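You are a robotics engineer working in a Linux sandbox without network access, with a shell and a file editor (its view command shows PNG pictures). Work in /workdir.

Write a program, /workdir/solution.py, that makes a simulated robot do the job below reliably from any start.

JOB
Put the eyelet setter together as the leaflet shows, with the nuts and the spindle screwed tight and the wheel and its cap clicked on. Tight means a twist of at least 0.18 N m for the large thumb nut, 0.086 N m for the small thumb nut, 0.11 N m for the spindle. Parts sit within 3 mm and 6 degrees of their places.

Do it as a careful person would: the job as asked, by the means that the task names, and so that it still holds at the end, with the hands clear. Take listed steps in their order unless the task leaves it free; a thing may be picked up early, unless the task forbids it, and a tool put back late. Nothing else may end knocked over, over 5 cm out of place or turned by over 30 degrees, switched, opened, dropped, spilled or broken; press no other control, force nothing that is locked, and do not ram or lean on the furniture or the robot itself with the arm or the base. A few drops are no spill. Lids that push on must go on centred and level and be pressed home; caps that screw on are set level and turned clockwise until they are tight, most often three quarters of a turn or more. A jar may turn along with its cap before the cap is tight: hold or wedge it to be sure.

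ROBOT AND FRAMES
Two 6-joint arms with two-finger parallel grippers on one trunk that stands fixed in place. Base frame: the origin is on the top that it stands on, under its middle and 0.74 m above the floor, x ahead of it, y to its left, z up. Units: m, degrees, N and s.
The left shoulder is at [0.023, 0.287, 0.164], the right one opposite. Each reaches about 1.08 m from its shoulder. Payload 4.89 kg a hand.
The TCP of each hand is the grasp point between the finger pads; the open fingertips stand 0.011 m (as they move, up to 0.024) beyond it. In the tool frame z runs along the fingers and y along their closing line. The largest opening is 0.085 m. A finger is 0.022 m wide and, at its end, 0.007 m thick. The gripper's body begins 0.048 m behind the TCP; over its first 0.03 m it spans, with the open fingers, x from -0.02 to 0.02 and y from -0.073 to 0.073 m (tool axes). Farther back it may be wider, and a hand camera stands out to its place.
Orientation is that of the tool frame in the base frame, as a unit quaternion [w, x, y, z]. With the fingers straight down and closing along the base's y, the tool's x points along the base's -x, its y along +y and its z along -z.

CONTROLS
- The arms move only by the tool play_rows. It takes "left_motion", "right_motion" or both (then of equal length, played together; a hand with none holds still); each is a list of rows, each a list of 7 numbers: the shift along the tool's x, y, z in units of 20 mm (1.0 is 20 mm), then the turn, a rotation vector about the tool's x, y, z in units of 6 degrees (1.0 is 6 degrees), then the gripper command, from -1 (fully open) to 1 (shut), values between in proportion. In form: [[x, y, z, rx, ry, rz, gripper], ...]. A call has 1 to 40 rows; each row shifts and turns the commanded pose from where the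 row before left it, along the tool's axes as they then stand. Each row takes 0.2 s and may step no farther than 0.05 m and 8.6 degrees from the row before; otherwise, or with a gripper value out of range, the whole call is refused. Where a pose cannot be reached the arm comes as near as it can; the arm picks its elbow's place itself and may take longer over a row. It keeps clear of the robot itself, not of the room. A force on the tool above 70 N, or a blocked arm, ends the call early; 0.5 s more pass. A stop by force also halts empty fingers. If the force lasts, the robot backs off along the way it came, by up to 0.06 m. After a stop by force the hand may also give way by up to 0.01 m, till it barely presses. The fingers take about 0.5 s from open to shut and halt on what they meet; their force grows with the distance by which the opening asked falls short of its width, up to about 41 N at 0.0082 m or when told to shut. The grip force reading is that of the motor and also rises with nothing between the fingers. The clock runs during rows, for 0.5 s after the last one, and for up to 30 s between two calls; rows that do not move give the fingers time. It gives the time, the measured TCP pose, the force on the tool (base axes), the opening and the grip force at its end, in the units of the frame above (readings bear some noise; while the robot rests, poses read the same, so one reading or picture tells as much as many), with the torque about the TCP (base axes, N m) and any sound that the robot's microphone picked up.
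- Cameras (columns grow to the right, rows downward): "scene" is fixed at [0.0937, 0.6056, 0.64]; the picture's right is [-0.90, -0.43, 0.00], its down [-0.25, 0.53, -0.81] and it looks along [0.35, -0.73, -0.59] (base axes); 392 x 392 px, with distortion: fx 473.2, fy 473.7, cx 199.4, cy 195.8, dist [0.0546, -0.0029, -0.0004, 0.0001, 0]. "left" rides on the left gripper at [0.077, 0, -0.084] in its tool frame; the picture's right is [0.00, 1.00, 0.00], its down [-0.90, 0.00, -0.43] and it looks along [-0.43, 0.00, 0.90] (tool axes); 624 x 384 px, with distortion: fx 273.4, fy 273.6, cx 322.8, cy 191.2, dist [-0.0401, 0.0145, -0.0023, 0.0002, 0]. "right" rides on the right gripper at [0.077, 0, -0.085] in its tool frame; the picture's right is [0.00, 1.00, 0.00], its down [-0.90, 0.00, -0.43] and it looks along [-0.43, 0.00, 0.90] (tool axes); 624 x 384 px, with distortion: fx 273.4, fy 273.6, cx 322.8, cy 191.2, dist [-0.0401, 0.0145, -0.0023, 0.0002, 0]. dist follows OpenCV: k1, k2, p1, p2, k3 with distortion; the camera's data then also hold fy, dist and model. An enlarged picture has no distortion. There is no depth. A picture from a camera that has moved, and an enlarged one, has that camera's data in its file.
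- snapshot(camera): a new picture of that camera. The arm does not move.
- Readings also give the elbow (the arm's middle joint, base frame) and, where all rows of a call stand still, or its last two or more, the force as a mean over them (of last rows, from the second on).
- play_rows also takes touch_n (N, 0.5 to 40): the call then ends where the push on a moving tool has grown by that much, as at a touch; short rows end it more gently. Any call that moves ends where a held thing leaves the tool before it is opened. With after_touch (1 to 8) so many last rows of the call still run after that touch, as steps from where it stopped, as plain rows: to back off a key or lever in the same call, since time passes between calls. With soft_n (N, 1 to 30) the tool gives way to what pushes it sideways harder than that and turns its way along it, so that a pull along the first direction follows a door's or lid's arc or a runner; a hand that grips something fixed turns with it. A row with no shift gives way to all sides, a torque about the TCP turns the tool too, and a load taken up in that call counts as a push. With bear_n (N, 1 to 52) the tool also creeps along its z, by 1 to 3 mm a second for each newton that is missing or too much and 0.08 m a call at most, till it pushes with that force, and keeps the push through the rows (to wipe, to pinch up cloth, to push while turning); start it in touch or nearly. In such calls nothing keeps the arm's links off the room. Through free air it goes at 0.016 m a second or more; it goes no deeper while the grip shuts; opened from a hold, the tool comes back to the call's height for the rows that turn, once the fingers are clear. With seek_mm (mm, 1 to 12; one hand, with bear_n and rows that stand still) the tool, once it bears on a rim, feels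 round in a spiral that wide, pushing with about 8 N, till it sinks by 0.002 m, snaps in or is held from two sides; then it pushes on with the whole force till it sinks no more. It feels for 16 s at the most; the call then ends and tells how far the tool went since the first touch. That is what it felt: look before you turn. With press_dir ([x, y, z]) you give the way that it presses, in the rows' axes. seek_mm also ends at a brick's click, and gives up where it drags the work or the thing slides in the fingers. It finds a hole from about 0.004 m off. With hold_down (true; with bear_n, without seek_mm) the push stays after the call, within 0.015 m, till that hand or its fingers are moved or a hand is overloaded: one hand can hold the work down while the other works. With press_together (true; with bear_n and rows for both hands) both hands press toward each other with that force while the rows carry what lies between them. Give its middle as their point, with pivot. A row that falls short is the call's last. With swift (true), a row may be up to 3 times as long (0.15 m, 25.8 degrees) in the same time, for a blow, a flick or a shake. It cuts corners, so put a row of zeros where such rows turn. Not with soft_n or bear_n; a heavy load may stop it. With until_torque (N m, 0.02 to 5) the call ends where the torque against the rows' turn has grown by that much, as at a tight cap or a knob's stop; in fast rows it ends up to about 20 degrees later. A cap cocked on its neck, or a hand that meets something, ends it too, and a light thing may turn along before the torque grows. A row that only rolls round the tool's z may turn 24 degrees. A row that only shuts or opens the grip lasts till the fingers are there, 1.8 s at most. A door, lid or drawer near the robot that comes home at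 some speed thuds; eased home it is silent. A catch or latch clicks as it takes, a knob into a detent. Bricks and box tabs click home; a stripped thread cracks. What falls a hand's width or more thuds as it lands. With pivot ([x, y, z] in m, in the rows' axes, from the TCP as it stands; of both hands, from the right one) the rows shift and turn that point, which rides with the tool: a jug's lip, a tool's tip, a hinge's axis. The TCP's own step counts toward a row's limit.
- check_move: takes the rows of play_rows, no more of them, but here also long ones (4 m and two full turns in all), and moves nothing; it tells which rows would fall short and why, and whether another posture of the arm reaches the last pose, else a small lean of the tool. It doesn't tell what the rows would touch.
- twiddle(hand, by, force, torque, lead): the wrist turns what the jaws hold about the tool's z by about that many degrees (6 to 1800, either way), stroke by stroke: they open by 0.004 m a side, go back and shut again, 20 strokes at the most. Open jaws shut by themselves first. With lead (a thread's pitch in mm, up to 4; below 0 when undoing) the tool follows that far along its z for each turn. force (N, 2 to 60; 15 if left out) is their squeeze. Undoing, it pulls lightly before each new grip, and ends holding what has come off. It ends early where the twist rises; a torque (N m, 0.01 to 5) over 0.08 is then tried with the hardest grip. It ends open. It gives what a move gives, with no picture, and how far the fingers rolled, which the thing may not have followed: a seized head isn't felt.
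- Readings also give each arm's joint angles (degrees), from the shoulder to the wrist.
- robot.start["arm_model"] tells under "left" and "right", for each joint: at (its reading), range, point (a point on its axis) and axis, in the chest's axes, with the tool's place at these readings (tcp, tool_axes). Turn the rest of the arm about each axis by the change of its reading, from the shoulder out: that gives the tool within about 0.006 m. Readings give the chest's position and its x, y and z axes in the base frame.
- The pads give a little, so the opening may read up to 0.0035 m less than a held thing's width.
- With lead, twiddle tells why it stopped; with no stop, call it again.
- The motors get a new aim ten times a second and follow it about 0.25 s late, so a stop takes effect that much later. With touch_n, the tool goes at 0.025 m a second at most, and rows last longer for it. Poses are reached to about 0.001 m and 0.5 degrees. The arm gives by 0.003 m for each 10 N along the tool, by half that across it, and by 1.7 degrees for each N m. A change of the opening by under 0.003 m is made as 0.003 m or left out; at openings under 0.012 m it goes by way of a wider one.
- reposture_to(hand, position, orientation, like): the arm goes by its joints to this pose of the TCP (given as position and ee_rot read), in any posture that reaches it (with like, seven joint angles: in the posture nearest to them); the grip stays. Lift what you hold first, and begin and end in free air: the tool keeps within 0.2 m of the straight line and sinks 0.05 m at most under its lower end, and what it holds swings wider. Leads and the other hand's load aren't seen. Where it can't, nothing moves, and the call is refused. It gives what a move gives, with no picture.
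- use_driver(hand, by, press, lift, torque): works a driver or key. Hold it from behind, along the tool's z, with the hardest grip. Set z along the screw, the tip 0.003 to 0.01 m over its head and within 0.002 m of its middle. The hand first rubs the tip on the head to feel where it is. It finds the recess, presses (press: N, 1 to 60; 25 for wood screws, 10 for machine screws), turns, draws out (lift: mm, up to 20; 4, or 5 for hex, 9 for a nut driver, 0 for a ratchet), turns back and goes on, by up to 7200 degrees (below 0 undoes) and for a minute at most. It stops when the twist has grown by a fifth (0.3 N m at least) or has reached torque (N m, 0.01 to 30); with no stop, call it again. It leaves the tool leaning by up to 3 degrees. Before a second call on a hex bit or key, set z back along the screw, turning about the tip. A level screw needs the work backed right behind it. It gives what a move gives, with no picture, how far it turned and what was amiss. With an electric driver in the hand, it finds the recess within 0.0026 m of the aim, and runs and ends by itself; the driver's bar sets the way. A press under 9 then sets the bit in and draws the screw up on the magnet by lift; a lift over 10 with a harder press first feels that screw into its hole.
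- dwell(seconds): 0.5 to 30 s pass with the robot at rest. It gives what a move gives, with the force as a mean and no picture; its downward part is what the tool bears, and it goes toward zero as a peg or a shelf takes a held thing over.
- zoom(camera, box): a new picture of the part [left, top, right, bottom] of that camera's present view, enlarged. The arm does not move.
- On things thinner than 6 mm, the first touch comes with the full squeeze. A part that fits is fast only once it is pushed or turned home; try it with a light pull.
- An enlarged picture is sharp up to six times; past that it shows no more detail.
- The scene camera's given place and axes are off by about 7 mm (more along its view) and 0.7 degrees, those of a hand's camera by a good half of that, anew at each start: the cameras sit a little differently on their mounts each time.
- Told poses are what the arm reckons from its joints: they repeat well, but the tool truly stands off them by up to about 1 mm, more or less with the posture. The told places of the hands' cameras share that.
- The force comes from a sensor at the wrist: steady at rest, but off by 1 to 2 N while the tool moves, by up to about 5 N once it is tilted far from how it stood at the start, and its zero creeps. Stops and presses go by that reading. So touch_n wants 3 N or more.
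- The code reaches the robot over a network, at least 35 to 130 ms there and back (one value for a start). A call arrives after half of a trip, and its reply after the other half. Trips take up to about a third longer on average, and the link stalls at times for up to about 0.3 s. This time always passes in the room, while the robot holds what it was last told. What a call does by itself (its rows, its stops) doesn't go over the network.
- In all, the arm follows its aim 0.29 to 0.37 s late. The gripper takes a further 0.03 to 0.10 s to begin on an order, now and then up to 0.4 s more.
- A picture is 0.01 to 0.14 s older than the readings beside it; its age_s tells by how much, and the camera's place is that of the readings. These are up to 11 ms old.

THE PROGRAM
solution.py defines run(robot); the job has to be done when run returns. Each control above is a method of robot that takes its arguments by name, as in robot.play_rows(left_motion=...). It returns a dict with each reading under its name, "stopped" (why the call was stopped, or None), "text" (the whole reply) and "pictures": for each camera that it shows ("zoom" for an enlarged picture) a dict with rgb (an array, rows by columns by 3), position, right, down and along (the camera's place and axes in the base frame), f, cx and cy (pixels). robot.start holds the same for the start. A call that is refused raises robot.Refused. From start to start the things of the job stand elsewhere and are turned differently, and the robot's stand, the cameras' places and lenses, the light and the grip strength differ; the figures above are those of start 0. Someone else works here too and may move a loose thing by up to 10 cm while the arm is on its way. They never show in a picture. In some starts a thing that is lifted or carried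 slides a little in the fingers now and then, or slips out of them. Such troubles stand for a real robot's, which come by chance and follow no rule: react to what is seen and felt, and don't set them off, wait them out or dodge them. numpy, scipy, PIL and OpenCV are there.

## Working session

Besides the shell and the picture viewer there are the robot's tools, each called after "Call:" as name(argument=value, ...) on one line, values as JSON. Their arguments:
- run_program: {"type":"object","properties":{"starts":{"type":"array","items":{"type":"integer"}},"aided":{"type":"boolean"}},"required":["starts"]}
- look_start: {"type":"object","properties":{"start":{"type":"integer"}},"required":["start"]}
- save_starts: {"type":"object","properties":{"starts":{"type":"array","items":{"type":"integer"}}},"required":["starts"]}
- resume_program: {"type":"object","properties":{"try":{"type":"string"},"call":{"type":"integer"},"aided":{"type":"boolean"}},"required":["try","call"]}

Start 0 reads:
time_s: 0.0
left_position: [0.542, 0.1448, 0.3648]
left_ee_rot: [0.0, 0.0, 1.0, 0.0]
left_force: [0.0, 0.0, 0.0]
left_wrist_torque: [0.0, 0.0, 0.0]
left_finger_gap: 0.0853
left_grip_force: 0.1
left_joint angles: [15.8, 6.4, 0.0, 80.7, 87.0, 90.0, 15.7]
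left_elbow: [0.103, 0.4, 0.5859]
right_position: [0.6544, -0.2798, 0.3011]
right_ee_rot: [-0.001, 0.0, 1.0, 0.0]
right_force: [0.0, 0.0, 0.0]
right_wrist_torque: [0.0, 0.0, 0.0]
right_finger_gap: 0.0853
right_grip_force: 0.1
right_joint angles: [0.6, 14.4, 0.0, 80.3, 94.6, 90.0, 0.7]
right_elbow: [0.1659, -0.412, 0.576]
chest position: [0.0, -0.0002, 0.1639]
chest axes: [[1.0, 0.0, 0.0], [0.0, 1.0, 0.0], [0.0, 0.0, 1.0]]
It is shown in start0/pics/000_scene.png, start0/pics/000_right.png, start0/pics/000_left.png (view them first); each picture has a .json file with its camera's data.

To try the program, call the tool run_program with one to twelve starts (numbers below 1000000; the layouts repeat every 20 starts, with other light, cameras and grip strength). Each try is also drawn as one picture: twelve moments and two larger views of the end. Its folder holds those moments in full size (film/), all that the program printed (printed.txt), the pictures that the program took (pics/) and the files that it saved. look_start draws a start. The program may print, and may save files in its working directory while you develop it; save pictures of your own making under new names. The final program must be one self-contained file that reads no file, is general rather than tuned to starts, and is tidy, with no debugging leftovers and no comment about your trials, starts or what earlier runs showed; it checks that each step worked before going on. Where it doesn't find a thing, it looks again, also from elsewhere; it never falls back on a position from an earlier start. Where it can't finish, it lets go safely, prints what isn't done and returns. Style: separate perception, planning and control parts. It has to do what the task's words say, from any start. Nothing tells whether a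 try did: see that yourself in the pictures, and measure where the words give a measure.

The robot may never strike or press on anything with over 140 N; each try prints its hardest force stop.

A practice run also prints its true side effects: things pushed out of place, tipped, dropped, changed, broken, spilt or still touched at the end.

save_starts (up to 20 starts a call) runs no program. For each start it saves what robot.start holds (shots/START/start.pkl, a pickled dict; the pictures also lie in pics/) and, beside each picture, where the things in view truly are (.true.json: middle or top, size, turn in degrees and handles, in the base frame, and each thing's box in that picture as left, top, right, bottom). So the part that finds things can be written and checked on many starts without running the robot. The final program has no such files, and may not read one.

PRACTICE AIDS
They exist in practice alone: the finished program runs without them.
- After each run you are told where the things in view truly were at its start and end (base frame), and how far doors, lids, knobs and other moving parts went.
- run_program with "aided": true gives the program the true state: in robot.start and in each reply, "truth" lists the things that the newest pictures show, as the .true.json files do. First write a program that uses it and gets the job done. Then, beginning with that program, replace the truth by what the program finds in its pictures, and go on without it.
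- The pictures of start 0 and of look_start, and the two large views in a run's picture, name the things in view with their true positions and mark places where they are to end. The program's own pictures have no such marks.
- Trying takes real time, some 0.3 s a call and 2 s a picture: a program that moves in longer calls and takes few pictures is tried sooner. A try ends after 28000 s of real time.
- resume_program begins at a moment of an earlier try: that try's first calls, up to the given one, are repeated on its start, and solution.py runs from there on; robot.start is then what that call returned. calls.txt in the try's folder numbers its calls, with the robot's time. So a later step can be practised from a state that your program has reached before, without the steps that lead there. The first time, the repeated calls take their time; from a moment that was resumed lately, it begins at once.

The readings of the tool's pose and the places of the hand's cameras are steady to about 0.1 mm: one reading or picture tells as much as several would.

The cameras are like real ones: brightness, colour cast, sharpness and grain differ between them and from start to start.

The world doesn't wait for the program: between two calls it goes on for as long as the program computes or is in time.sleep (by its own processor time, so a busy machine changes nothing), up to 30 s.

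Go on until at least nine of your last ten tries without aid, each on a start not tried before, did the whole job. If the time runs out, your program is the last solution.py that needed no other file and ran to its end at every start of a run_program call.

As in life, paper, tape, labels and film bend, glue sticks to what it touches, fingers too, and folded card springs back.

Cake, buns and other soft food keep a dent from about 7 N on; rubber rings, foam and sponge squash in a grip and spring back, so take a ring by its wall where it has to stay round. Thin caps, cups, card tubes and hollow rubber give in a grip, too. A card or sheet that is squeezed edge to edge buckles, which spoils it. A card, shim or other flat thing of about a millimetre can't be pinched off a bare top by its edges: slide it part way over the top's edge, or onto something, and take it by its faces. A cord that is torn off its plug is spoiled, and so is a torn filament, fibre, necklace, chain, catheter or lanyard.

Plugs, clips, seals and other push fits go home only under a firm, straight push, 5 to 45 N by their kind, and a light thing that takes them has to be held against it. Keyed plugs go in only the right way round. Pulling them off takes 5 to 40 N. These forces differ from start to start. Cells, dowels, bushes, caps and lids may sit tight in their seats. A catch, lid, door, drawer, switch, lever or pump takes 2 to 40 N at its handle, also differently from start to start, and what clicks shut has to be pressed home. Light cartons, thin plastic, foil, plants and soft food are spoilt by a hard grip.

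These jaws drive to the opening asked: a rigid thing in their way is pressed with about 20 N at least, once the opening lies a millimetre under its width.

```bash
cd /workdir; ls -laR . | head -50; for f in start0/pics/*.json; do echo $f; cat $f; echo; done; nproc; free -g; python3 -V; pip list 2>/dev/null
```

```text
.:
total 16
drwxr-xr-x  4 agent agent 4096 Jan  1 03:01 .
drwxr-xr-x 22 root  root  4096 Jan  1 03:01 ..
drwxr-xr-x  2 agent agent 4096 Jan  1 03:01 pics
drwxr-xr-x  3 agent agent 4096 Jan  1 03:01 start0

./pics:
total 8
drwxr-xr-x 2 agent agent 4096 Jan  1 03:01 .
drwxr-xr-x 4 agent agent 4096 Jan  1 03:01 ..

./start0:
total 12
drwxr-xr-x 3 agent agent 4096 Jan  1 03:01 .
drwxr-xr-x 4 agent agent 4096 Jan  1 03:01 ..
drwxr-xr-x 2 agent agent 4096 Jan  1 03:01 pics

./start0/pics:
total 936
drwxr-xr-x 2 agent agent   4096 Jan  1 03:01 .
drwxr-xr-x 3 agent agent   4096 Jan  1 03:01 ..
-rw-r--r-- 1 agent agent    274 Jan  1  1970 000_left.json
-rw-r--r-- 1 agent agent 383574 Jan  1  1970 000_left.png
-rw-r--r-- 1 agent agent    274 Jan  1  1970 000_right.json
-rw-r--r-- 1 agent agent 283899 Jan  1  1970 000_right.png
-rw-r--r-- 1 agent agent    276 Jan  1  1970 000_scene.json
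-rw-r--r-- 1 agent agent 265030 Jan  1  1970 000_scene.png
start0/pics/000_left.json
{"position": [0.4651, 0.1453, 0.4494], "right": [0.0003, 1.0, 0.0003], "down": [0.9028, -0.0003, 0.4299], "along": [0.4299, 0.0001, -0.9028], "f": 273.4, "cx": 322.8, "cy": 191.2, "fy": 273.6, "dist": [-0.0401, 0.0145, -0.0023, 0.0002, 0], "model": "radial", "age_s": 0.093}
start0/pics/000_right.json
{"position": [0.5783, -0.2797, 0.3861], "right": [0.0006, 1.0, -0.0], "down": [0.9038, -0.0006, 0.4279], "along": [0.4279, -0.0003, -0.9038], "f": 273.4, "cx": 322.8, "cy": 191.2, "fy": 273.6, "dist": [-0.0401, 0.0145, -0.0023, 0.0002, 0], "model": "radial", "age_s": 0.088}
start0/pics/000_scene.json
{"position": [0.0937, 0.6056, 0.64], "right": [-0.9025, -0.4307, 0.0], "down": [-0.2532, 0.5306, -0.8089], "along": [0.3484, -0.7301, -0.5879], "f": 473.2, "cx": 199.4, "cy": 195.8, "fy": 473.7, "dist": [0.0546, -0.0029, -0.0004, 0.0001, 0], "model": "radial", "age_s": 0.075}
2
               total        used        free      shared  buff/cache   available
Mem:               3           0           3           0           0           3
Swap:              0           0           0
Python 3.13.15
```

View /workdir/start0/pics/000_scene.png

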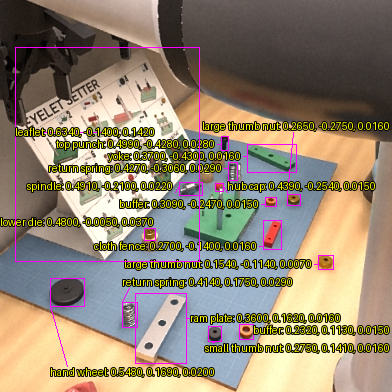

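View /workdir/start0/pics/000_right.png

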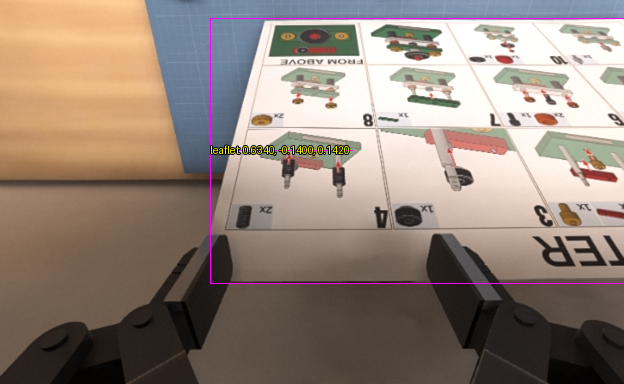

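View /workdir/start0/pics/000_left.png

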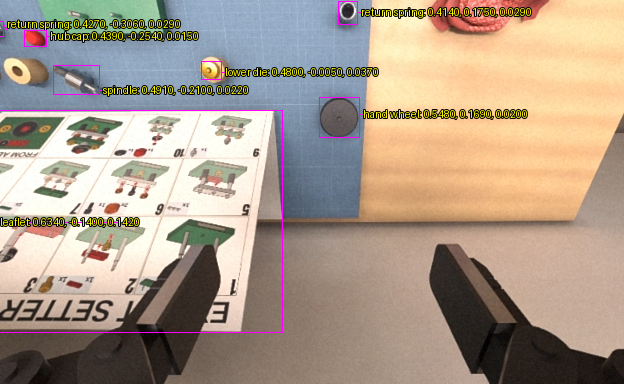

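Call:
save_starts(starts=[0,1,2,3,4,5,6,7,8,9,10,11,12,13,14,15,16,17,18,19])

```text
shots/0: start.pkl, pics/000_scene.true.json, pics/000_right.true.json, pics/000_left.true.json
shots/1: start.pkl, pics/000_scene.true.json, pics/000_right.true.json, pics/000_left.true.json
shots/2: start.pkl, pics/000_scene.true.json, pics/000_right.true.json, pics/000_left.true.json
shots/3: start.pkl, pics/000_scene.true.json, pics/000_right.true.json, pics/000_left.true.json
shots/4: start.pkl, pics/000_scene.true.json, pics/000_right.true.json, pics/000_left.true.json
shots/5: start.pkl, pics/000_scene.true.json, pics/000_right.true.json, pics/000_left.true.json
shots/6: start.pkl, pics/000_scene.true.json, pics/000_right.true.json, pics/000_left.true.json
shots/7: start.pkl, pics/000_scene.true.json, pics/000_right.true.json, pics/000_left.true.json
shots/8: start.pkl, pics/000_scene.true.json, pics/000_right.true.json, pics/000_left.true.json
shots/9: start.pkl, pics/000_scene.true.json, pics/000_right.true.json, pics/000_left.true.json
shots/10: start.pkl, pics/000_scene.true.json, pics/000_right.true.json, pics/000_left.true.json
shots/11: start.pkl, pics/000_scene.true.json, pics/000_right.true.json, pics/000_left.true.json
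shots/12: start.pkl, pics/000_scene.true.json, pics/000_right.true.json, pics/000_left.true.json
shots/13: start.pkl, pics/000_scene.true.json, pics/000_right.true.json, pics/000_left.true.json
shots/14: start.pkl, pics/000_scene.true.json, pics/000_right.true.json, pics/000_left.true.json
shots/15: start.pkl, pics/000_scene.true.json, pics/000_right.true.json, pics/000_left.true.json
shots/16: start.pkl, pics/000_scene.true.json, pics/000_right.true.json, pics/000_left.true.json
shots/17: start.pkl, pics/000_scene.true.json, pics/000_right.true.json, pics/000_left.true.json
shots/18: start.pkl, pics/000_scene.true.json, pics/000_right.true.json, pics/000_left.true.json
shots/19: start.pkl, pics/000_scene.true.json, pics/000_right.true.json, pics/000_left.true.json
```

Call:
look_start(start=1)

```text
time_s: 0.0
left_position: [0.5433, 0.1393, 0.3248]
left_ee_rot: [0.0, 0.0, 1.0, 0.0]
left_force: [0.0, 0.0, 0.0]
left_wrist_torque: [0.0, 0.0, 0.0]
left_finger_gap: 0.0851
left_grip_force: 0.2
left_joint angles: [16.2, 6.8, 0.0, 86.0, 92.9, 90.0, 16.2]
left_elbow: [0.1069, 0.3992, 0.5859]
right_position: [0.5371, -0.2681, 0.3274]
right_ee_rot: [0.0, 0.0, 1.0, 0.0]
right_force: [0.0, 0.0, 0.0]
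right_wrist_torque: [0.0, 0.0, 0.0]
right_finger_gap: 0.0851
right_grip_force: 0.0
right_joint angles: [2.2, -1.2, 0.0, 94.0, 92.8, 90.0, 2.1]
right_elbow: [0.0509, -0.413, 0.589]
chest position: [-0.0, 0.0001, 0.164]
chest axes: [[1.0, 0.0, 0.0], [0.0, 1.0, 0.0], [0.0, 0.0, 1.0]]
pictures: runs/002_start1/pics/000_scene.png, runs/002_start1/pics/000_right.png, runs/002_start1/pics/000_left.png
```

```bash
cd /workdir; python3 -c "
import cv2,numpy as np
ims=[cv2.imread(f'shots/{i}/pics/000_scene.png') for i in range(20)]
for k in range(2):
  rows=[np.hstack(ims[k*10+r*4:k*10+r*4+4]) for r in range(2)]
  rows.append(np.hstack(ims[k*10+8:k*10+10]+[ims[0]*0]*2))
  cv2.imwrite(f'pics/scenes{k}.png',np.vstack(rows))
"
```

```text
(no output)
```

View /workdir/pics/scenes0.png

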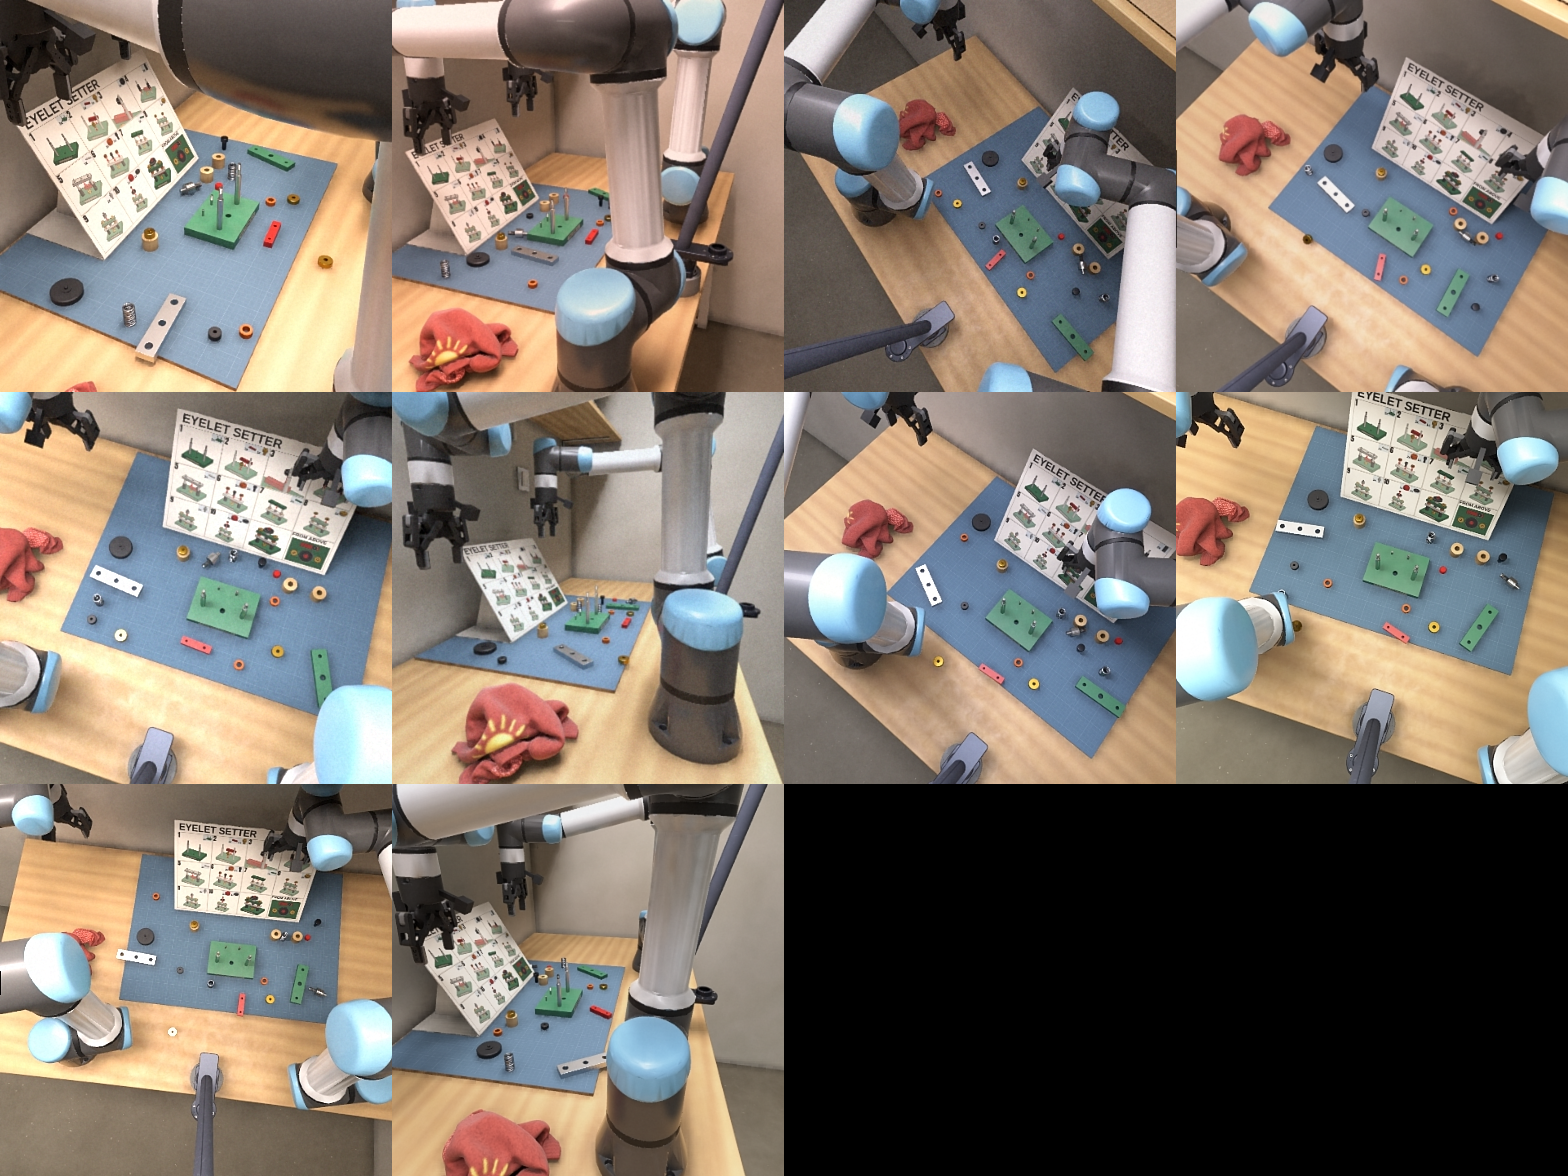

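```bash
cd /workdir; python3 -c "
import json,pickle
for i in range(20):
    seen={}
    for c in ['scene','left','right']:
        for t in json.load(open(f'shots/{i}/pics/000_{c}.true.json'))['things']:
            seen[(t['name'],tuple(t['centre']))]=t
    d=pickle.load(open(f'shots/{i}/start.pkl','rb'))
    print('==',i,d['left_position'],d['right_position'],d['chest position'],d['pictures']['scene']['position'], d['pictures']['left']['f'], d['pictures']['left']['rgb'].shape)
    for k in sorted(seen):
        t=seen[k]; print('  ',t['name'],t['centre'],t['yaw'],t['tilt'],t['foot_top_z'], t['size'] if i<2 else '')
"
```

```text
== 0 [0.542, 0.1448, 0.3648] [0.6544, -0.2798, 0.3011] [0.0, -0.0002, 0.1639] [0.0937 0.6056 0.64  ] 273.4 (384, 624, 3)
   buffer [0.232, 0.113, 0.015] 59.0 0 [0.009, 0.021] [0.022, 0.022, 0.012]
   buffer [0.309, -0.247, 0.015] -107.0 0 [0.009, 0.021] [0.022, 0.022, 0.012]
   cloth fence [0.27, -0.14, 0.016] -87.0 0 [0.009, 0.023] [0.072, 0.018, 0.014]
   hand wheel [0.548, 0.169, 0.02] -26.0 0 [0.009, 0.03] [0.058, 0.058, 0.021]
   hub cap [0.439, -0.254, 0.015] -122.0 0 [0.009, 0.021] [0.019, 0.019, 0.012]
   large thumb nut [0.154, -0.114, 0.007] 50.0 0 [0.0, 0.014] [0.028, 0.028, 0.014]
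   large thumb nut [0.265, -0.275, 0.016] 90.0 0 [0.009, 0.023] [0.028, 0.028, 0.014]
   leaflet [0.634, -0.14, 0.142] -90.0 0 [0.009, 0.274] [0.42, 0.193, 0.265]
   lower die [0.48, -0.005, 0.037] -90.0 0 [0.021, 0.053] [0.022, 0.022, 0.032]
   ram plate [0.36, 0.162, 0.016] -87.0 0 [0.009, 0.023] [0.128, 0.032, 0.014]
   return spring [0.414, 0.175, 0.029] -161.0 0 [0.009, 0.049] [0.021, 0.021, 0.04]
   return spring [0.427, -0.306, 0.029] -54.0 0 [0.009, 0.049] [0.021, 0.021, 0.04]
   small thumb nut [0.275, 0.141, 0.016] -168.0 0 [0.009, 0.023] [0.022, 0.022, 0.014]
   spindle [0.491, -0.21, 0.022] -122.0 90 [0.009, 0.035] [0.026, 0.026, 0.056]
   top punch [0.499, -0.428, 0.028] -34.0 0 [0.009, 0.046] [0.02, 0.02, 0.037]
   yoke [0.37, -0.43, 0.016] -18.0 0 [0.009, 0.023] [0.128, 0.034, 0.014]
== 1 [0.5433, 0.1393, 0.3248] [0.5371, -0.2681, 0.3274] [-0.0, 0.0001, 0.164] [-0.1373  0.9846  0.617 ] 273.4 (384, 624, 3)
   blue project board [0.47, -0.14, 0.019] -90.0 0 [0.0, 0.037] [0.7, 0.52, 0.037]
   buffer [0.279, -0.234, 0.015] 70.0 0 [0.009, 0.021] [0.022, 0.022, 0.012]
   buffer [0.314, 0.138, 0.015] -177.0 0 [0.009, 0.021] [0.022, 0.022, 0.012]
   cloth fence [0.27, -0.14, 0.016] -87.0 0 [0.009, 0.023] [0.072, 0.018, 0.014]
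   hand wheel [0.495, 0.085, 0.02] 90.0 0 [0.009, 0.03] [0.058, 0.058, 0.021]
   hub cap [0.458, -0.395, 0.015] -32.0 0 [0.009, 0.021] [0.019, 0.019, 0.012]
   large thumb nut [0.265, -0.275, 0.016] 90.0 0 [0.009, 0.023] [0.028, 0.028, 0.014]
   leaflet [0.634, -0.14, 0.142] -90.0 0 [0.009, 0.274] [0.42, 0.193, 0.265]
   lower die [0.48, -0.005, 0.037] -90.0 0 [0.021, 0.053] [0.022, 0.022, 0.032]
   ram plate [0.371, 0.015, 0.016] 173.0 0 [0.009, 0.023] [0.128, 0.032, 0.014]
   return spring [0.529, 0.17, 0.029] -144.0 0 [0.009, 0.049] [0.021, 0.021, 0.04]
   setter base [0.38, -0.14, 0.071] -90.0 0 [0.009, 0.133] [0.15, 0.11, 0.124]
   small thumb nut [0.497, -0.203, 0.016] 6.0 0 [0.009, 0.023] [0.022, 0.022, 0.014]
   spindle [0.467, -0.074, 0.022] 16.0 90 [0.009, 0.035] [0.026, 0.026, 0.056]
   top punch [0.325, -0.372, 0.028] 7.0 0 [0.009, 0.046] [0.02, 0.02, 0.037]
   yoke [0.34, -0.452, 0.016] 152.0 0 [0.009, 0.023] [0.128, 0.034, 0.014]
== 2 [0.4776, 0.5831, 0.2925] [0.4706, 0.0639, 0.286] [-0.0, -0.0002, 0.1642] [ 0.0769 -0.13    1.0864] 273.4 (384, 624, 3)
   buffer [0.241, 0.33, 0.015] 26.0 0 [0.009, 0.021] 
   buffer [0.317, -0.051, 0.015] 50.0 0 [0.009, 0.021] 
   cloth fence [0.261, 0.046, 0.016] 9.0 0 [0.009, 0.023] 
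   hand wheel [0.454, 0.335, 0.02] -140.0 0 [0.009, 0.03] 
   hub cap [0.47, -0.014, 0.015] 71.0 0 [0.009, 0.021] 
   large thumb nut [0.265, -0.075, 0.016] 90.0 0 [0.009, 0.023] 
   large thumb nut [0.27, 0.263, 0.016] -154.0 0 [0.009, 0.023] 
   leaflet [0.634, 0.06, 0.142] -90.0 0 [0.009, 0.274] 
   lower die [0.48, 0.195, 0.037] -90.0 0 [0.021, 0.053] 
   ram plate [0.373, 0.299, 0.016] -96.0 0 [0.009, 0.023] 
   return spring [0.296, 0.092, 0.029] -40.0 0 [0.009, 0.049] 
   return spring [0.443, -0.223, 0.029] 175.0 0 [0.009, 0.049] 
   small thumb nut [0.291, 0.158, 0.016] 180.0 0 [0.009, 0.023] 
   spindle [0.461, -0.116, 0.022] 56.0 90 [0.009, 0.035] 
   top punch [0.388, -0.163, 0.028] -161.0 0 [0.009, 0.046] 
   yoke [0.305, -0.248, 0.016] -87.0 0 [0.009, 0.023] 
== 3 [0.5162, 0.2195, 0.3494] [0.5155, -0.2219, 0.3364] [-0.0, -0.0001, 0.164] [ 0.1216 -0.1148  1.0552] 273.4 (384, 624, 3)
   buffer [0.261, -0.128, 0.015] -84.0 0 [0.009, 0.021] 
   buffer [0.506, -0.14, 0.015] -72.0 0 [0.009, 0.021] 
   cloth fence [0.253, -0.056, 0.016] -158.0 0 [0.009, 0.023] 
   hand wheel [0.455, 0.255, 0.02] -168.0 0 [0.009, 0.03] 
   hub cap [0.519, -0.284, 0.015] 31.0 0 [0.009, 0.021] 
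   large thumb nut [0.202, 0.156, 0.012] -60.0 38 [-0.006, 0.029] 
   large thumb nut [0.319, -0.163, 0.016] 118.0 0 [0.009, 0.023] 
   leaflet [0.634, -0.04, 0.142] -90.0 0 [0.009, 0.274] 
   lower die [0.48, 0.095, 0.037] -90.0 0 [0.021, 0.053] 
   ram plate [0.353, 0.169, 0.016] -101.0 0 [0.009, 0.023] 
   return spring [0.365, 0.277, 0.029] -35.0 0 [0.009, 0.049] 
   return spring [0.4, -0.323, 0.029] -70.0 0 [0.009, 0.049] 
   small thumb nut [0.357, 0.066, 0.016] -133.0 0 [0.009, 0.023] 
   spindle [0.46, -0.213, 0.022] -96.0 90 [0.009, 0.035] 
   top punch [0.308, -0.319, 0.028] 33.0 0 [0.009, 0.046] 
   yoke [0.31, -0.255, 0.016] 3.0 0 [0.009, 0.023] 
== 4 [0.5512, 0.3609, 0.2662] [0.6029, -0.1681, 0.261] [-0.0, -0.0001, 0.1639] [ 0.0741 -0.0687  1.0427] 273.4 (384, 624, 3)
   buffer [0.261, -0.113, 0.015] 135.0 0 [0.009, 0.021] 
   buffer [0.434, -0.152, 0.015] 167.0 0 [0.009, 0.021] 
   cloth fence [0.274, -0.006, 0.016] -93.0 0 [0.009, 0.023] 
   hand wheel [0.45, 0.249, 0.02] -93.0 0 [0.009, 0.03] 
   hub cap [0.504, -0.139, 0.015] 99.0 0 [0.009, 0.021] 
   large thumb nut [0.241, 0.167, 0.016] -12.0 0 [0.009, 0.023] 
   large thumb nut [0.318, -0.189, 0.016] 140.0 0 [0.009, 0.023] 
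   leaflet [0.634, -0.04, 0.142] -90.0 0 [0.009, 0.274] 
   lower die [0.48, 0.095, 0.037] -90.0 0 [0.021, 0.053] 
   ram plate [0.363, 0.226, 0.016] -96.0 0 [0.009, 0.023] 
   return spring [0.302, 0.246, 0.029] 49.0 0 [0.009, 0.049] 
   return spring [0.51, -0.024, 0.029] 136.0 0 [0.009, 0.049] 
   small thumb nut [0.256, 0.246, 0.016] 89.0 0 [0.009, 0.023] 
   spindle [0.486, 0.024, 0.022] 150.0 90 [0.009, 0.035] 
   top punch [0.512, -0.096, 0.028] -115.0 0 [0.009, 0.046] 
   yoke [0.292, -0.3, 0.016] -159.0 0 [0.009, 0.023] 
== 5 [0.5813, 0.3917, 0.2637] [0.5569, -0.0672, 0.2993] [0.0001, -0.0, 0.1639] [0.0858 0.9025 0.3569] 273.4 (384, 624, 3)
   blue project board [0.47, 0.01, 0.019] -90.0 0 [0.0, 0.037] 
   buffer [0.289, 0.131, 0.015] 162.0 0 [0.009, 0.021] 
   buffer [0.335, -0.125, 0.015] -90.0 0 [0.009, 0.021] 
   cloth fence [0.26, -0.029, 0.016] 88.0 0 [0.009, 0.023] 
   hand wheel [0.581, 0.28, 0.02] 30.0 0 [0.009, 0.03] 
   large thumb nut [0.216, 0.237, 0.016] 176.0 0 [0.009, 0.023] 
   large thumb nut [0.265, -0.125, 0.016] 90.0 0 [0.009, 0.023] 
   leaflet [0.634, 0.01, 0.142] -90.0 0 [0.009, 0.274] 
   lower die [0.48, 0.145, 0.037] -90.0 0 [0.021, 0.053] 
   ram plate [0.344, 0.254, 0.016] -32.0 0 [0.009, 0.023] 
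   return spring [0.377, -0.106, 0.029] -70.0 0 [0.009, 0.049] 
   return spring [0.456, -0.112, 0.029] -12.0 0 [0.009, 0.049] 
   small thumb nut [0.498, 0.327, 0.016] -69.0 0 [0.009, 0.023] 
   spindle [0.287, -0.275, 0.022] 51.0 90 [0.009, 0.035] 
   top punch [0.4, -0.235, 0.028] -112.0 0 [0.009, 0.046] 
   yoke [0.31, -0.205, 0.016] 3.0 0 [0.009, 0.023] 
== 6 [0.4859, 0.5416, 0.36] [0.474, 0.0212, 0.2628] [-0.0, 0.0, 0.164] [ 0.0645 -0.0147  1.0879] 273.4 (384, 624, 3)
   buffer [0.285, 0.04, 0.015] 143.0 0 [0.009, 0.021] 
   buffer [0.487, 0.395, 0.015] 72.0 0 [0.009, 0.021] 
   cloth fence [0.217, 0.078, 0.016] -85.0 0 [0.009, 0.023] 
   hand wheel [0.561, 0.388, 0.02] -90.0 0 [0.009, 0.03] 
   hub cap [0.503, -0.137, 0.015] -35.0 0 [0.009, 0.021] 
   large thumb nut [0.154, 0.211, 0.007] 5.0 0 [0.0, 0.014] 
   large thumb nut [0.265, -0.025, 0.016] 90.0 0 [0.009, 0.023] 
   leaflet [0.634, 0.11, 0.142] -90.0 0 [0.009, 0.274] 
   lower die [0.48, 0.245, 0.037] -90.0 0 [0.021, 0.053] 
   ram plate [0.303, 0.376, 0.016] 63.0 0 [0.009, 0.023] 
   return spring [0.404, -0.149, 0.029] 59.0 0 [0.009, 0.049] 
   return spring [0.465, 0.029, 0.029] -128.0 0 [0.009, 0.049] 
   small thumb nut [0.319, 0.255, 0.016] -122.0 0 [0.009, 0.023] 
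   spindle [0.451, -0.033, 0.022] -40.0 90 [0.009, 0.035] 
   top punch [0.415, -0.067, 0.028] -26.0 0 [0.009, 0.046] 
   yoke [0.347, -0.176, 0.016] -88.0 0 [0.009, 0.023] 
== 7 [0.4544, 0.4926, 0.3034] [0.5598, -0.0367, 0.2832] [0.0001, 0.0001, 0.1641] [0.0455 0.0198 1.0738] 273.4 (384, 624, 3)
   buffer [0.29, 0.006, 0.015] 45.0 0 [0.009, 0.021] 
   buffer [0.292, 0.22, 0.015] 47.0 0 [0.009, 0.021] 
   cloth fence [0.222, 0.012, 0.016] -106.0 0 [0.009, 0.023] 
   hand wheel [0.508, 0.324, 0.02] 49.0 0 [0.009, 0.03] 
   hub cap [0.42, -0.057, 0.015] -66.0 0 [0.009, 0.021] 
   large thumb nut [0.162, 0.26, 0.007] -163.0 0 [0.0, 0.014] 
   large thumb nut [0.265, -0.075, 0.016] 90.0 0 [0.009, 0.023] 
   leaflet [0.634, 0.06, 0.142] -90.0 0 [0.009, 0.274] 
   lower die [0.48, 0.195, 0.037] -90.0 0 [0.021, 0.053] 
   ram plate [0.411, 0.34, 0.016] 99.0 0 [0.009, 0.023] 
   return spring [0.224, 0.316, 0.029] 3.0 0 [0.009, 0.049] 
   return spring [0.491, -0.001, 0.029] 104.0 0 [0.009, 0.049] 
   small thumb nut [0.31, 0.319, 0.016] 83.0 0 [0.009, 0.023] 
   spindle [0.44, -0.229, 0.022] 67.0 90 [0.009, 0.035] 
   top punch [0.491, -0.193, 0.028] -148.0 0 [0.009, 0.046] 
   yoke [0.3, -0.184, 0.016] -19.0 0 [0.009, 0.023] 
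== 8 [0.6279, 0.457, 0.2611] [0.6078, -0.1489, 0.2781] [-0.0001, 0.0002, 0.1641] [0.0631 0.0208 1.1715] 273.4 (384, 624, 3)
   buffer [0.323, -0.152, 0.015] 109.0 0 [0.009, 0.021] 
   buffer [0.574, 0.238, 0.015] 91.0 0 [0.009, 0.021] 
   cloth fence [0.237, -0.085, 0.016] -1.0 0 [0.009, 0.023] 
   hand wheel [0.428, 0.253, 0.02] -147.0 0 [0.009, 0.03] 
   hub cap [0.487, -0.283, 0.015] -163.0 0 [0.009, 0.021] 
   large thumb nut [0.126, 0.123, 0.007] 175.0 0 [0.0, 0.014] 
   large thumb nut [0.265, -0.175, 0.016] 90.0 0 [0.009, 0.023] 
   leaflet [0.634, -0.04, 0.142] -90.0 0 [0.009, 0.274] 
   lower die [0.48, 0.095, 0.037] -90.0 0 [0.021, 0.053] 
   ram plate [0.354, 0.272, 0.016] -94.0 0 [0.009, 0.023] 
   return spring [0.291, 0.019, 0.029] -63.0 0 [0.009, 0.049] 
   return spring [0.476, -0.202, 0.029] 109.0 0 [0.009, 0.049] 
   small thumb nut [0.327, 0.124, 0.016] 50.0 0 [0.009, 0.023] 
   spindle [0.306, -0.323, 0.022] 73.0 90 [0.009, 0.035] 
   top punch [0.534, -0.306, 0.028] -42.0 0 [0.009, 0.046] 
   yoke [0.326, -0.265, 0.016] 172.0 0 [0.009, 0.023] 
== 9 [0.5065, 0.2413, 0.2697] [0.5186, -0.2154, 0.2591] [-0.0001, -0.0001, 0.1641] [0.0601 0.8225 0.5061] 273.4 (384, 624, 3)
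   blue project board [0.42, -0.04, 0.019] -90.0 0 [0.0, 0.037] 
   buffer [0.26, -0.17, 0.015] 28.0 0 [0.009, 0.021] 
   buffer [0.447, 0.148, 0.015] -82.0 0 [0.009, 0.021] 
   cloth fence [0.197, -0.005, 0.016] -31.0 0 [0.009, 0.023] 
   hand wheel [0.433, 0.222, 0.02] 161.0 0 [0.009, 0.03] 
   hub cap [0.451, -0.31, 0.015] -89.0 0 [0.009, 0.021] 
   large thumb nut [0.215, -0.175, 0.016] 90.0 0 [0.009, 0.023] 
   leaflet [0.584, -0.04, 0.142] -90.0 0 [0.009, 0.274] 
   lower die [0.43, 0.095, 0.037] -90.0 0 [0.021, 0.053] 
   ram plate [0.192, 0.234, 0.016] 34.0 0 [0.009, 0.023] 
   return spring [0.358, 0.272, 0.029] -136.0 0 [0.009, 0.049] 
   return spring [0.399, -0.334, 0.029] -179.0 0 [0.009, 0.049] 
   small thumb nut [0.334, 0.099, 0.016] -141.0 0 [0.009, 0.023] 
   spindle [0.52, -0.285, 0.022] -152.0 90 [0.009, 0.035] 
   top punch [0.457, -0.18, 0.028] -63.0 0 [0.009, 0.046] 
   yoke [0.278, -0.296, 0.016] -33.0 0 [0.009, 0.023] 
== 10 [0.5107, 0.2329, 0.3389] [0.5292, -0.1869, 0.2615] [-0.0, -0.0001, 0.1641] [ 0.0321 -0.1542  1.0383] 273.4 (384, 624, 3)
   buffer [0.285, -0.125, 0.015] -90.0 0 [0.009, 0.021] 
   buffer [0.328, -0.11, 0.015] -22.0 0 [0.009, 0.021] 
   cloth fence [0.132, -0.017, 0.009] 100.0 90 [0.0, 0.018] 
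   hand wheel [0.252, 0.318, 0.02] 35.0 0 [0.009, 0.03] 
   hub cap [0.455, -0.232, 0.015] 122.0 0 [0.009, 0.021] 
   large thumb nut [0.062, 0.097, 0.007] 44.0 0 [0.0, 0.014] 
   large thumb nut [0.244, -0.096, 0.016] 1.0 0 [0.009, 0.023] 
   leaflet [0.584, 0.01, 0.142] -90.0 0 [0.009, 0.274] 
   lower die [0.43, 0.145, 0.037] -90.0 0 [0.021, 0.053] 
   ram plate [0.26, 0.225, 0.016] -2.0 0 [0.009, 0.023] 
   return spring [0.243, 0.035, 0.029] 60.0 0 [0.009, 0.049] 
   return spring [0.415, 0.293, 0.029] 159.0 0 [0.009, 0.049] 
   small thumb nut [0.375, 0.293, 0.016] -10.0 0 [0.009, 0.023] 
   spindle [0.364, -0.283, 0.022] 131.0 90 [0.009, 0.035] 
   top punch [0.445, -0.047, 0.028] 30.0 0 [0.009, 0.046] 
   yoke [0.257, -0.28, 0.016] 134.0 0 [0.009, 0.023] 
== 11 [0.5313, 0.1815, 0.348] [0.5329, -0.1755, 0.2657] [0.0001, -0.0001, 0.164] [0.0236 0.0886 1.0662] 273.4 (384, 624, 3)
   buffer [0.213, -0.224, 0.015] 163.0 0 [0.009, 0.021] 
   buffer [0.248, 0.189, 0.015] 126.0 0 [0.009, 0.021] 
   cloth fence [0.192, -0.059, 0.016] 142.0 0 [0.009, 0.023] 
   hand wheel [0.422, 0.165, 0.02] 11.0 0 [0.009, 0.03] 
   hub cap [0.297, -0.264, 0.015] -133.0 0 [0.009, 0.021] 
   large thumb nut [0.108, -0.073, 0.007] -8.0 0 [0.0, 0.014] 
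   large thumb nut [0.24, -0.165, 0.016] -64.0 0 [0.009, 0.023] 
   leaflet [0.584, -0.09, 0.142] -90.0 0 [0.009, 0.274] 
   lower die [0.43, 0.045, 0.037] -90.0 0 [0.021, 0.053] 
   ram plate [0.26, 0.125, 0.016] -2.0 0 [0.009, 0.023] 
   return spring [0.353, 0.145, 0.029] -111.0 0 [0.009, 0.049] 
   return spring [0.484, -0.375, 0.029] 14.0 0 [0.009, 0.049] 
   small thumb nut [0.195, 0.183, 0.016] 169.0 0 [0.009, 0.023] 
   spindle [0.426, -0.149, 0.022] 129.0 90 [0.009, 0.035] 
   top punch [0.24, -0.266, 0.028] 147.0 0 [0.009, 0.046] 
   yoke [0.268, -0.374, 0.016] 38.0 0 [0.009, 0.023] 
== 12 [0.5267, 0.1938, 0.3569] [0.5782, -0.1831, 0.267] [-0.0, -0.0, 0.164] [ 0.0774 -0.0464  1.0447] 273.4 (384, 624, 3)
   buffer [0.285, -0.175, 0.015] -90.0 0 [0.009, 0.021] 
   buffer [0.438, 0.039, 0.015] 174.0 0 [0.009, 0.021] 
   cloth fence [0.164, -0.062, 0.016] -10.0 0 [0.009, 0.023] 
   hand wheel [0.418, 0.192, 0.02] 169.0 0 [0.009, 0.03] 
   hub cap [0.291, -0.33, 0.015] -159.0 0 [0.009, 0.021] 
   large thumb nut [0.202, 0.012, 0.016] 68.0 0 [0.009, 0.023] 
   large thumb nut [0.237, -0.132, 0.016] -88.0 0 [0.009, 0.023] 
   leaflet [0.584, -0.04, 0.142] -90.0 0 [0.009, 0.274] 
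   lower die [0.43, 0.095, 0.037] -90.0 0 [0.021, 0.053] 
   ram plate [0.195, 0.233, 0.016] 19.0 0 [0.009, 0.023] 
   return spring [0.348, 0.231, 0.029] 147.0 0 [0.009, 0.049] 
   return spring [0.373, -0.294, 0.029] -178.0 0 [0.009, 0.049] 
   small thumb nut [0.327, -0.151, 0.016] -92.0 0 [0.009, 0.023] 
   spindle [0.369, -0.337, 0.022] -52.0 90 [0.009, 0.035] 
   top punch [0.252, -0.329, 0.028] 125.0 0 [0.009, 0.046] 
   yoke [0.26, -0.255, 0.016] 3.0 0 [0.009, 0.023] 
== 13 [0.4885, 0.4432, 0.329] [0.5546, -0.0809, 0.2781] [0.0001, -0.0001, 0.1641] [ 0.0332 -0.1586  1.0728] 273.4 (384, 624, 3)
   buffer [0.284, 0.315, 0.015] -115.0 0 [0.009, 0.021] 
   buffer [0.335, -0.075, 0.015] -90.0 0 [0.009, 0.021] 
   cloth fence [0.261, 0.015, 0.016] -16.0 0 [0.009, 0.023] 
   hand wheel [0.459, 0.264, 0.02] -54.0 0 [0.009, 0.03] 
   hub cap [0.294, 0.123, 0.015] -90.0 0 [0.009, 0.021] 
   large thumb nut [0.118, 0.06, 0.007] 52.0 0 [0.0, 0.014] 
   large thumb nut [0.275, -0.042, 0.016] 46.0 0 [0.009, 0.023] 
   leaflet [0.634, 0.06, 0.142] -90.0 0 [0.009, 0.274] 
   lower die [0.48, 0.195, 0.037] -90.0 0 [0.021, 0.053] 
   ram plate [0.336, 0.296, 0.016] -90.0 0 [0.009, 0.023] 
   return spring [0.493, -0.196, 0.029] 114.0 0 [0.009, 0.049] 
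   return spring [0.506, 0.146, 0.029] -30.0 0 [0.009, 0.049] 
   small thumb nut [0.486, 0.361, 0.016] -74.0 0 [0.009, 0.023] 
   spindle [0.537, -0.217, 0.022] -178.0 90 [0.009, 0.035] 
   top punch [0.506, -0.027, 0.028] 35.0 0 [0.009, 0.046] 
   yoke [0.329, -0.25, 0.016] -30.0 0 [0.009, 0.023] 
== 14 [0.4957, 0.2632, 0.3374] [0.5321, -0.1776, 0.2879] [0.0001, 0.0001, 0.1641] [0.1168 0.1705 1.0504] 273.4 (384, 624, 3)
   buffer [0.266, -0.005, 0.015] 126.0 0 [0.009, 0.021] 
   buffer [0.501, -0.03, 0.015] -166.0 0 [0.009, 0.021] 
   cloth fence [0.268, 0.083, 0.016] -24.0 0 [0.009, 0.023] 
   hand wheel [0.462, 0.339, 0.02] 66.0 0 [0.009, 0.03] 
   hub cap [0.316, -0.205, 0.015] -78.0 0 [0.009, 0.021] 
   large thumb nut [0.219, -0.046, 0.016] 60.0 0 [0.009, 0.023] 
   large thumb nut [0.265, -0.075, 0.016] 90.0 0 [0.009, 0.023] 
   leaflet [0.634, 0.06, 0.142] -90.0 0 [0.009, 0.274] 
   lower die [0.48, 0.195, 0.037] -90.0 0 [0.021, 0.053] 
   ram plate [0.285, 0.315, 0.016] -91.0 0 [0.009, 0.023] 
   return spring [0.351, 0.204, 0.029] 118.0 0 [0.009, 0.049] 
   return spring [0.478, -0.246, 0.029] 155.0 0 [0.009, 0.049] 
   small thumb nut [0.395, 0.376, 0.016] 143.0 0 [0.009, 0.023] 
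   spindle [0.423, -0.231, 0.022] -7.0 90 [0.009, 0.035] 
   top punch [0.463, -0.004, 0.028] 115.0 0 [0.009, 0.046] 
   yoke [0.414, -0.126, 0.016] 107.0 0 [0.009, 0.023] 
== 15 [0.4725, 0.3031, 0.3247] [0.5394, -0.1553, 0.3224] [-0.0001, 0.0, 0.1639] [ 0.0812 -0.0352  1.0514] 273.4 (384, 624, 3)
   buffer [0.147, 0.204, 0.011] -93.0 90 [-0.004, 0.026] 
   buffer [0.24, -0.129, 0.015] 60.0 0 [0.009, 0.021] 
   cloth fence [0.17, 0.002, 0.016] -173.0 0 [0.009, 0.023] 
   hand wheel [0.304, 0.239, 0.02] 170.0 0 [0.009, 0.03] 
   hub cap [0.294, -0.181, 0.015] -86.0 0 [0.009, 0.021] 
   large thumb nut [0.175, 0.08, 0.016] -26.0 0 [0.009, 0.023] 
   large thumb nut [0.215, -0.175, 0.016] 90.0 0 [0.009, 0.023] 
   leaflet [0.584, -0.04, 0.142] -90.0 0 [0.009, 0.274] 
   lower die [0.43, 0.095, 0.037] -90.0 0 [0.021, 0.053] 
   ram plate [0.263, 0.157, 0.016] -14.0 0 [0.009, 0.023] 
   return spring [0.337, -0.33, 0.029] 136.0 0 [0.009, 0.049] 
   return spring [0.503, 0.212, 0.029] -53.0 0 [0.009, 0.049] 
   small thumb nut [0.456, 0.271, 0.016] 31.0 0 [0.009, 0.023] 
   spindle [0.39, -0.191, 0.022] -11.0 90 [0.009, 0.035] 
   top punch [0.242, -0.331, 0.028] -152.0 0 [0.009, 0.046] 
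   yoke [0.26, -0.255, 0.016] 3.0 0 [0.009, 0.023] 
== 16 [0.554, 0.0879, 0.3484] [0.5789, -0.4851, 0.2859] [-0.0001, -0.0001, 0.164] [-0.0454  0.0513  1.4385] 273.4 (384, 624, 3)
   buffer [0.337, -0.201, 0.015] -93.0 0 [0.009, 0.021] 
   buffer [0.382, -0.223, 0.015] 161.0 0 [0.009, 0.021] 
   cloth fence [0.273, -0.055, 0.016] 74.0 0 [0.009, 0.023] 
   hand wheel [0.313, 0.194, 0.02] 13.0 0 [0.009, 0.03] 
   hub cap [0.431, -0.333, 0.015] 34.0 0 [0.009, 0.021] 
   large thumb nut [0.153, -0.204, 0.007] -88.0 0 [0.0, 0.014] 
   large thumb nut [0.287, -0.194, 0.016] -91.0 0 [0.009, 0.023] 
   leaflet [0.634, -0.09, 0.142] -90.0 0 [0.009, 0.274] 
   lower die [0.48, 0.045, 0.037] -90.0 0 [0.021, 0.053] 
   ram plate [0.328, 0.074, 0.016] -67.0 0 [0.009, 0.023] 
   return spring [0.462, -0.013, 0.029] -125.0 0 [0.009, 0.049] 
   return spring [0.472, -0.188, 0.029] -117.0 0 [0.009, 0.049] 
   small thumb nut [0.247, 0.189, 0.016] 2.0 0 [0.009, 0.023] 
   spindle [0.468, -0.387, 0.022] -63.0 90 [0.009, 0.035] 
   top punch [0.506, -0.344, 0.028] -115.0 0 [0.009, 0.046] 
   yoke [0.325, -0.382, 0.016] 137.0 0 [0.009, 0.023] 
== 17 [0.5002, 0.2542, 0.2982] [0.544, -0.1377, 0.3488] [-0.0, -0.0002, 0.164] [0.0492 0.1854 1.0158] 273.4 (384, 624, 3)
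   buffer [0.335, -0.147, 0.015] -15.0 0 [0.009, 0.021] 
   buffer [0.357, 0.115, 0.015] -41.0 0 [0.009, 0.021] 
   cloth fence [0.248, -0.02, 0.016] -92.0 0 [0.009, 0.023] 
   hand wheel [0.481, 0.162, 0.02] -17.0 0 [0.009, 0.03] 
   hub cap [0.418, 0.076, 0.015] -127.0 0 [0.009, 0.021] 
   large thumb nut [0.204, 0.101, 0.013] -79.0 51 [-0.005, 0.031] 
   large thumb nut [0.268, -0.126, 0.016] -31.0 0 [0.009, 0.023] 
   leaflet [0.634, -0.04, 0.142] -90.0 0 [0.009, 0.274] 
   lower die [0.48, 0.095, 0.037] -90.0 0 [0.021, 0.053] 
   ram plate [0.411, 0.266, 0.016] -86.0 0 [0.009, 0.023] 
   return spring [0.375, 0.069, 0.029] 49.0 0 [0.009, 0.049] 
   return spring [0.519, -0.279, 0.029] -46.0 0 [0.009, 0.049] 
   small thumb nut [0.529, 0.246, 0.016] -43.0 0 [0.009, 0.023] 
   spindle [0.397, -0.317, 0.022] 131.0 90 [0.009, 0.035] 
   top punch [0.44, -0.166, 0.028] -29.0 0 [0.009, 0.046] 
   yoke [0.293, -0.254, 0.016] -75.0 0 [0.009, 0.023] 
== 18 [0.5188, 0.2135, 0.2881] [0.5447, -0.1341, 0.3202] [0.0, 0.0002, 0.164] [ 0.0185 -0.0194  1.0477] 273.4 (384, 624, 3)
   buffer [0.259, -0.215, 0.015] -60.0 0 [0.009, 0.021] 
   buffer [0.361, 0.177, 0.015] 80.0 0 [0.009, 0.021] 
   cloth fence [0.166, -0.102, 0.016] 162.0 0 [0.009, 0.023] 
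   hand wheel [0.45, 0.184, 0.02] -13.0 0 [0.009, 0.03] 
   hub cap [0.422, -0.036, 0.015] 62.0 0 [0.009, 0.021] 
   large thumb nut [0.116, 0.026, 0.007] 98.0 0 [0.0, 0.014] 
   large thumb nut [0.215, -0.225, 0.016] 90.0 0 [0.009, 0.023] 
   leaflet [0.584, -0.09, 0.142] -90.0 0 [0.009, 0.274] 
   lower die [0.43, 0.045, 0.037] -90.0 0 [0.021, 0.053] 
   ram plate [0.22, 0.209, 0.016] 55.0 0 [0.009, 0.023] 
   return spring [0.257, 0.083, 0.029] 89.0 0 [0.009, 0.049] 
   return spring [0.458, -0.363, 0.029] -81.0 0 [0.009, 0.049] 
   small thumb nut [0.297, 0.078, 0.016] 102.0 0 [0.009, 0.023] 
   spindle [0.332, -0.258, 0.022] -3.0 90 [0.009, 0.035] 
   top punch [0.392, 0.023, 0.028] -153.0 0 [0.009, 0.046] 
   yoke [0.275, -0.354, 0.016] 104.0 0 [0.009, 0.023] 
== 19 [0.5009, 0.2535, 0.3468] [0.5469, -0.1288, 0.3117] [-0.0, 0.0, 0.1641] [0.0826 0.8369 0.3792] 273.4 (384, 624, 3)
   blue project board [0.47, -0.04, 0.019] -90.0 0 [0.0, 0.037] 
   buffer [0.323, -0.157, 0.015] 127.0 0 [0.009, 0.021] 
   buffer [0.325, 0.224, 0.015] 10.0 0 [0.009, 0.021] 
   cloth fence [0.253, -0.009, 0.016] -43.0 0 [0.009, 0.023] 
   hand wheel [0.54, 0.232, 0.02] -88.0 0 [0.009, 0.03] 
   hub cap [0.486, -0.138, 0.015] 159.0 0 [0.009, 0.021] 
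   large thumb nut [0.265, -0.175, 0.016] 90.0 0 [0.009, 0.023] 
   leaflet [0.634, -0.04, 0.142] -90.0 0 [0.009, 0.274] 
   lower die [0.48, 0.095, 0.037] -90.0 0 [0.021, 0.053] 
   ram plate [0.39, 0.195, 0.016] -88.0 0 [0.009, 0.023] 
   return spring [0.45, 0.28, 0.029] -96.0 0 [0.009, 0.049] 
   return spring [0.455, -0.341, 0.029] 86.0 0 [0.009, 0.049] 
   small thumb nut [0.459, 0.201, 0.016] -32.0 0 [0.009, 0.023] 
   spindle [0.428, -0.29, 0.022] -57.0 90 [0.009, 0.035] 
   top punch [0.414, 0.098, 0.028] -15.0 0 [0.009, 0.046] 
   yoke [0.345, -0.307, 0.016] -76.0 0 [0.009, 0.023] 
```

```bash
mkdir -p /workdir/dev; cd /workdir; cat > dev/base0.py <<'EOF'
import numpy as np, cv2, pickle, json
from scipy.spatial.transform import Rotation as Rot

def q2R(q): return Rot.from_quat([q[1],q[2],q[3],q[0]]).as_matrix()
DOWN=np.diag([-1.,1.,-1.])
def Rz(a): return Rot.from_euler('z',a,degrees=True).as_matrix()
def Ry(a): return Rot.from_euler('y',a,degrees=True).as_matrix()
def Rx(a): return Rot.from_euler('x',a,degrees=True).as_matrix()
class Arm:
    def __init__(s,robot,side):
        s.robot,s.side=robot,side; s.g=-1.; s.take(robot.start)
    def take(s,r):
        s.r=r; s.p=np.array(r[s.side+'_position']); s.R=q2R(r[s.side+'_ee_rot'])
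    def rows(s,p,R,step=0.04,ang=8.,p0=None,R0=None):
        p0=s.p if p0 is None else p0; R0=s.R if R0 is None else R0
        rv=Rot.from_matrix(R0.T@R).as_rotvec()
        n=int(max(1,np.ceil(np.linalg.norm(p-p0)/step),np.ceil(np.degrees(np.linalg.norm(rv))/ang)))
        out=[]
        for i in range(n):
            Ri=R0@Rot.from_rotvec(rv*i/n).as_matrix()
            out.append([*(Ri.T@(p-p0)/n/0.02),*(np.degrees(rv)/n/6),s.g])
        return [[float(v) for v in r] for r in out]
    def play(s,rows,**kw):
        r=s.robot.play_rows(**{s.side+'_motion':rows},**kw); s.take(r); return r
    def go(s,p,R=None,step=0.04,ang=8.,**kw):
        p=np.array(p,float); R=s.R if R is None else R
        rows=s.rows(p,R,step,ang)
        while rows:
            r=s.play(rows[:40],**kw); rows=rows[40:]
        print(s.side,'go',p,'err',np.round((s.p-p)*1000,1),np.round(np.degrees(Rot.from_matrix(s.R@R.T).as_rotvec()),2),r['stopped'],r['time_s'],list(r['pictures']) if 'pictures' in r else None)
        return r
    def cam_to(s,c,R):
        return s.go(np.array(c)-R@np.array([0.077,0,-0.084]),R)
def save(name,pic):
    cv2.imwrite(name+'.png',pic['rgb'][:,:,::-1]); pickle.dump(pic,open(name+'.pkl','wb'))
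EOF
cat > dev/e1.py <<'EOF'
def run(robot):
    L=Arm(robot,'left'); R=Arm(robot,'right')
    print(robot.start.get('truth'))
    R.go([0.5,-0.55,0.35],DOWN)
    T=Ry(-35)@DOWN
    c=np.array([0.634,-0.14,0.142])
    n=np.array([-0.81,0,0.59])
    r=L.cam_to(c+n*0.33+np.array([0,0,0.0]),T)
    print(r['text'])
    r=robot.snapshot(camera='left'); save('leaf',r['pictures']['left'])
    for i,(x,y) in enumerate([(x,y) for y in (20,110,200) for x in (130,260,390)]):
        r=robot.zoom(camera='left',box=[x,y,x+140,y+100]); save(f'z{i}',r['pictures']['zoom'])
        if i==0: print(r['text'], {k:(v if k!='rgb' else v.shape) for k,v in r['pictures']['zoom'].items()})
EOF
cat dev/base0.py dev/e1.py > solution.py
```

```text
(no output)
```

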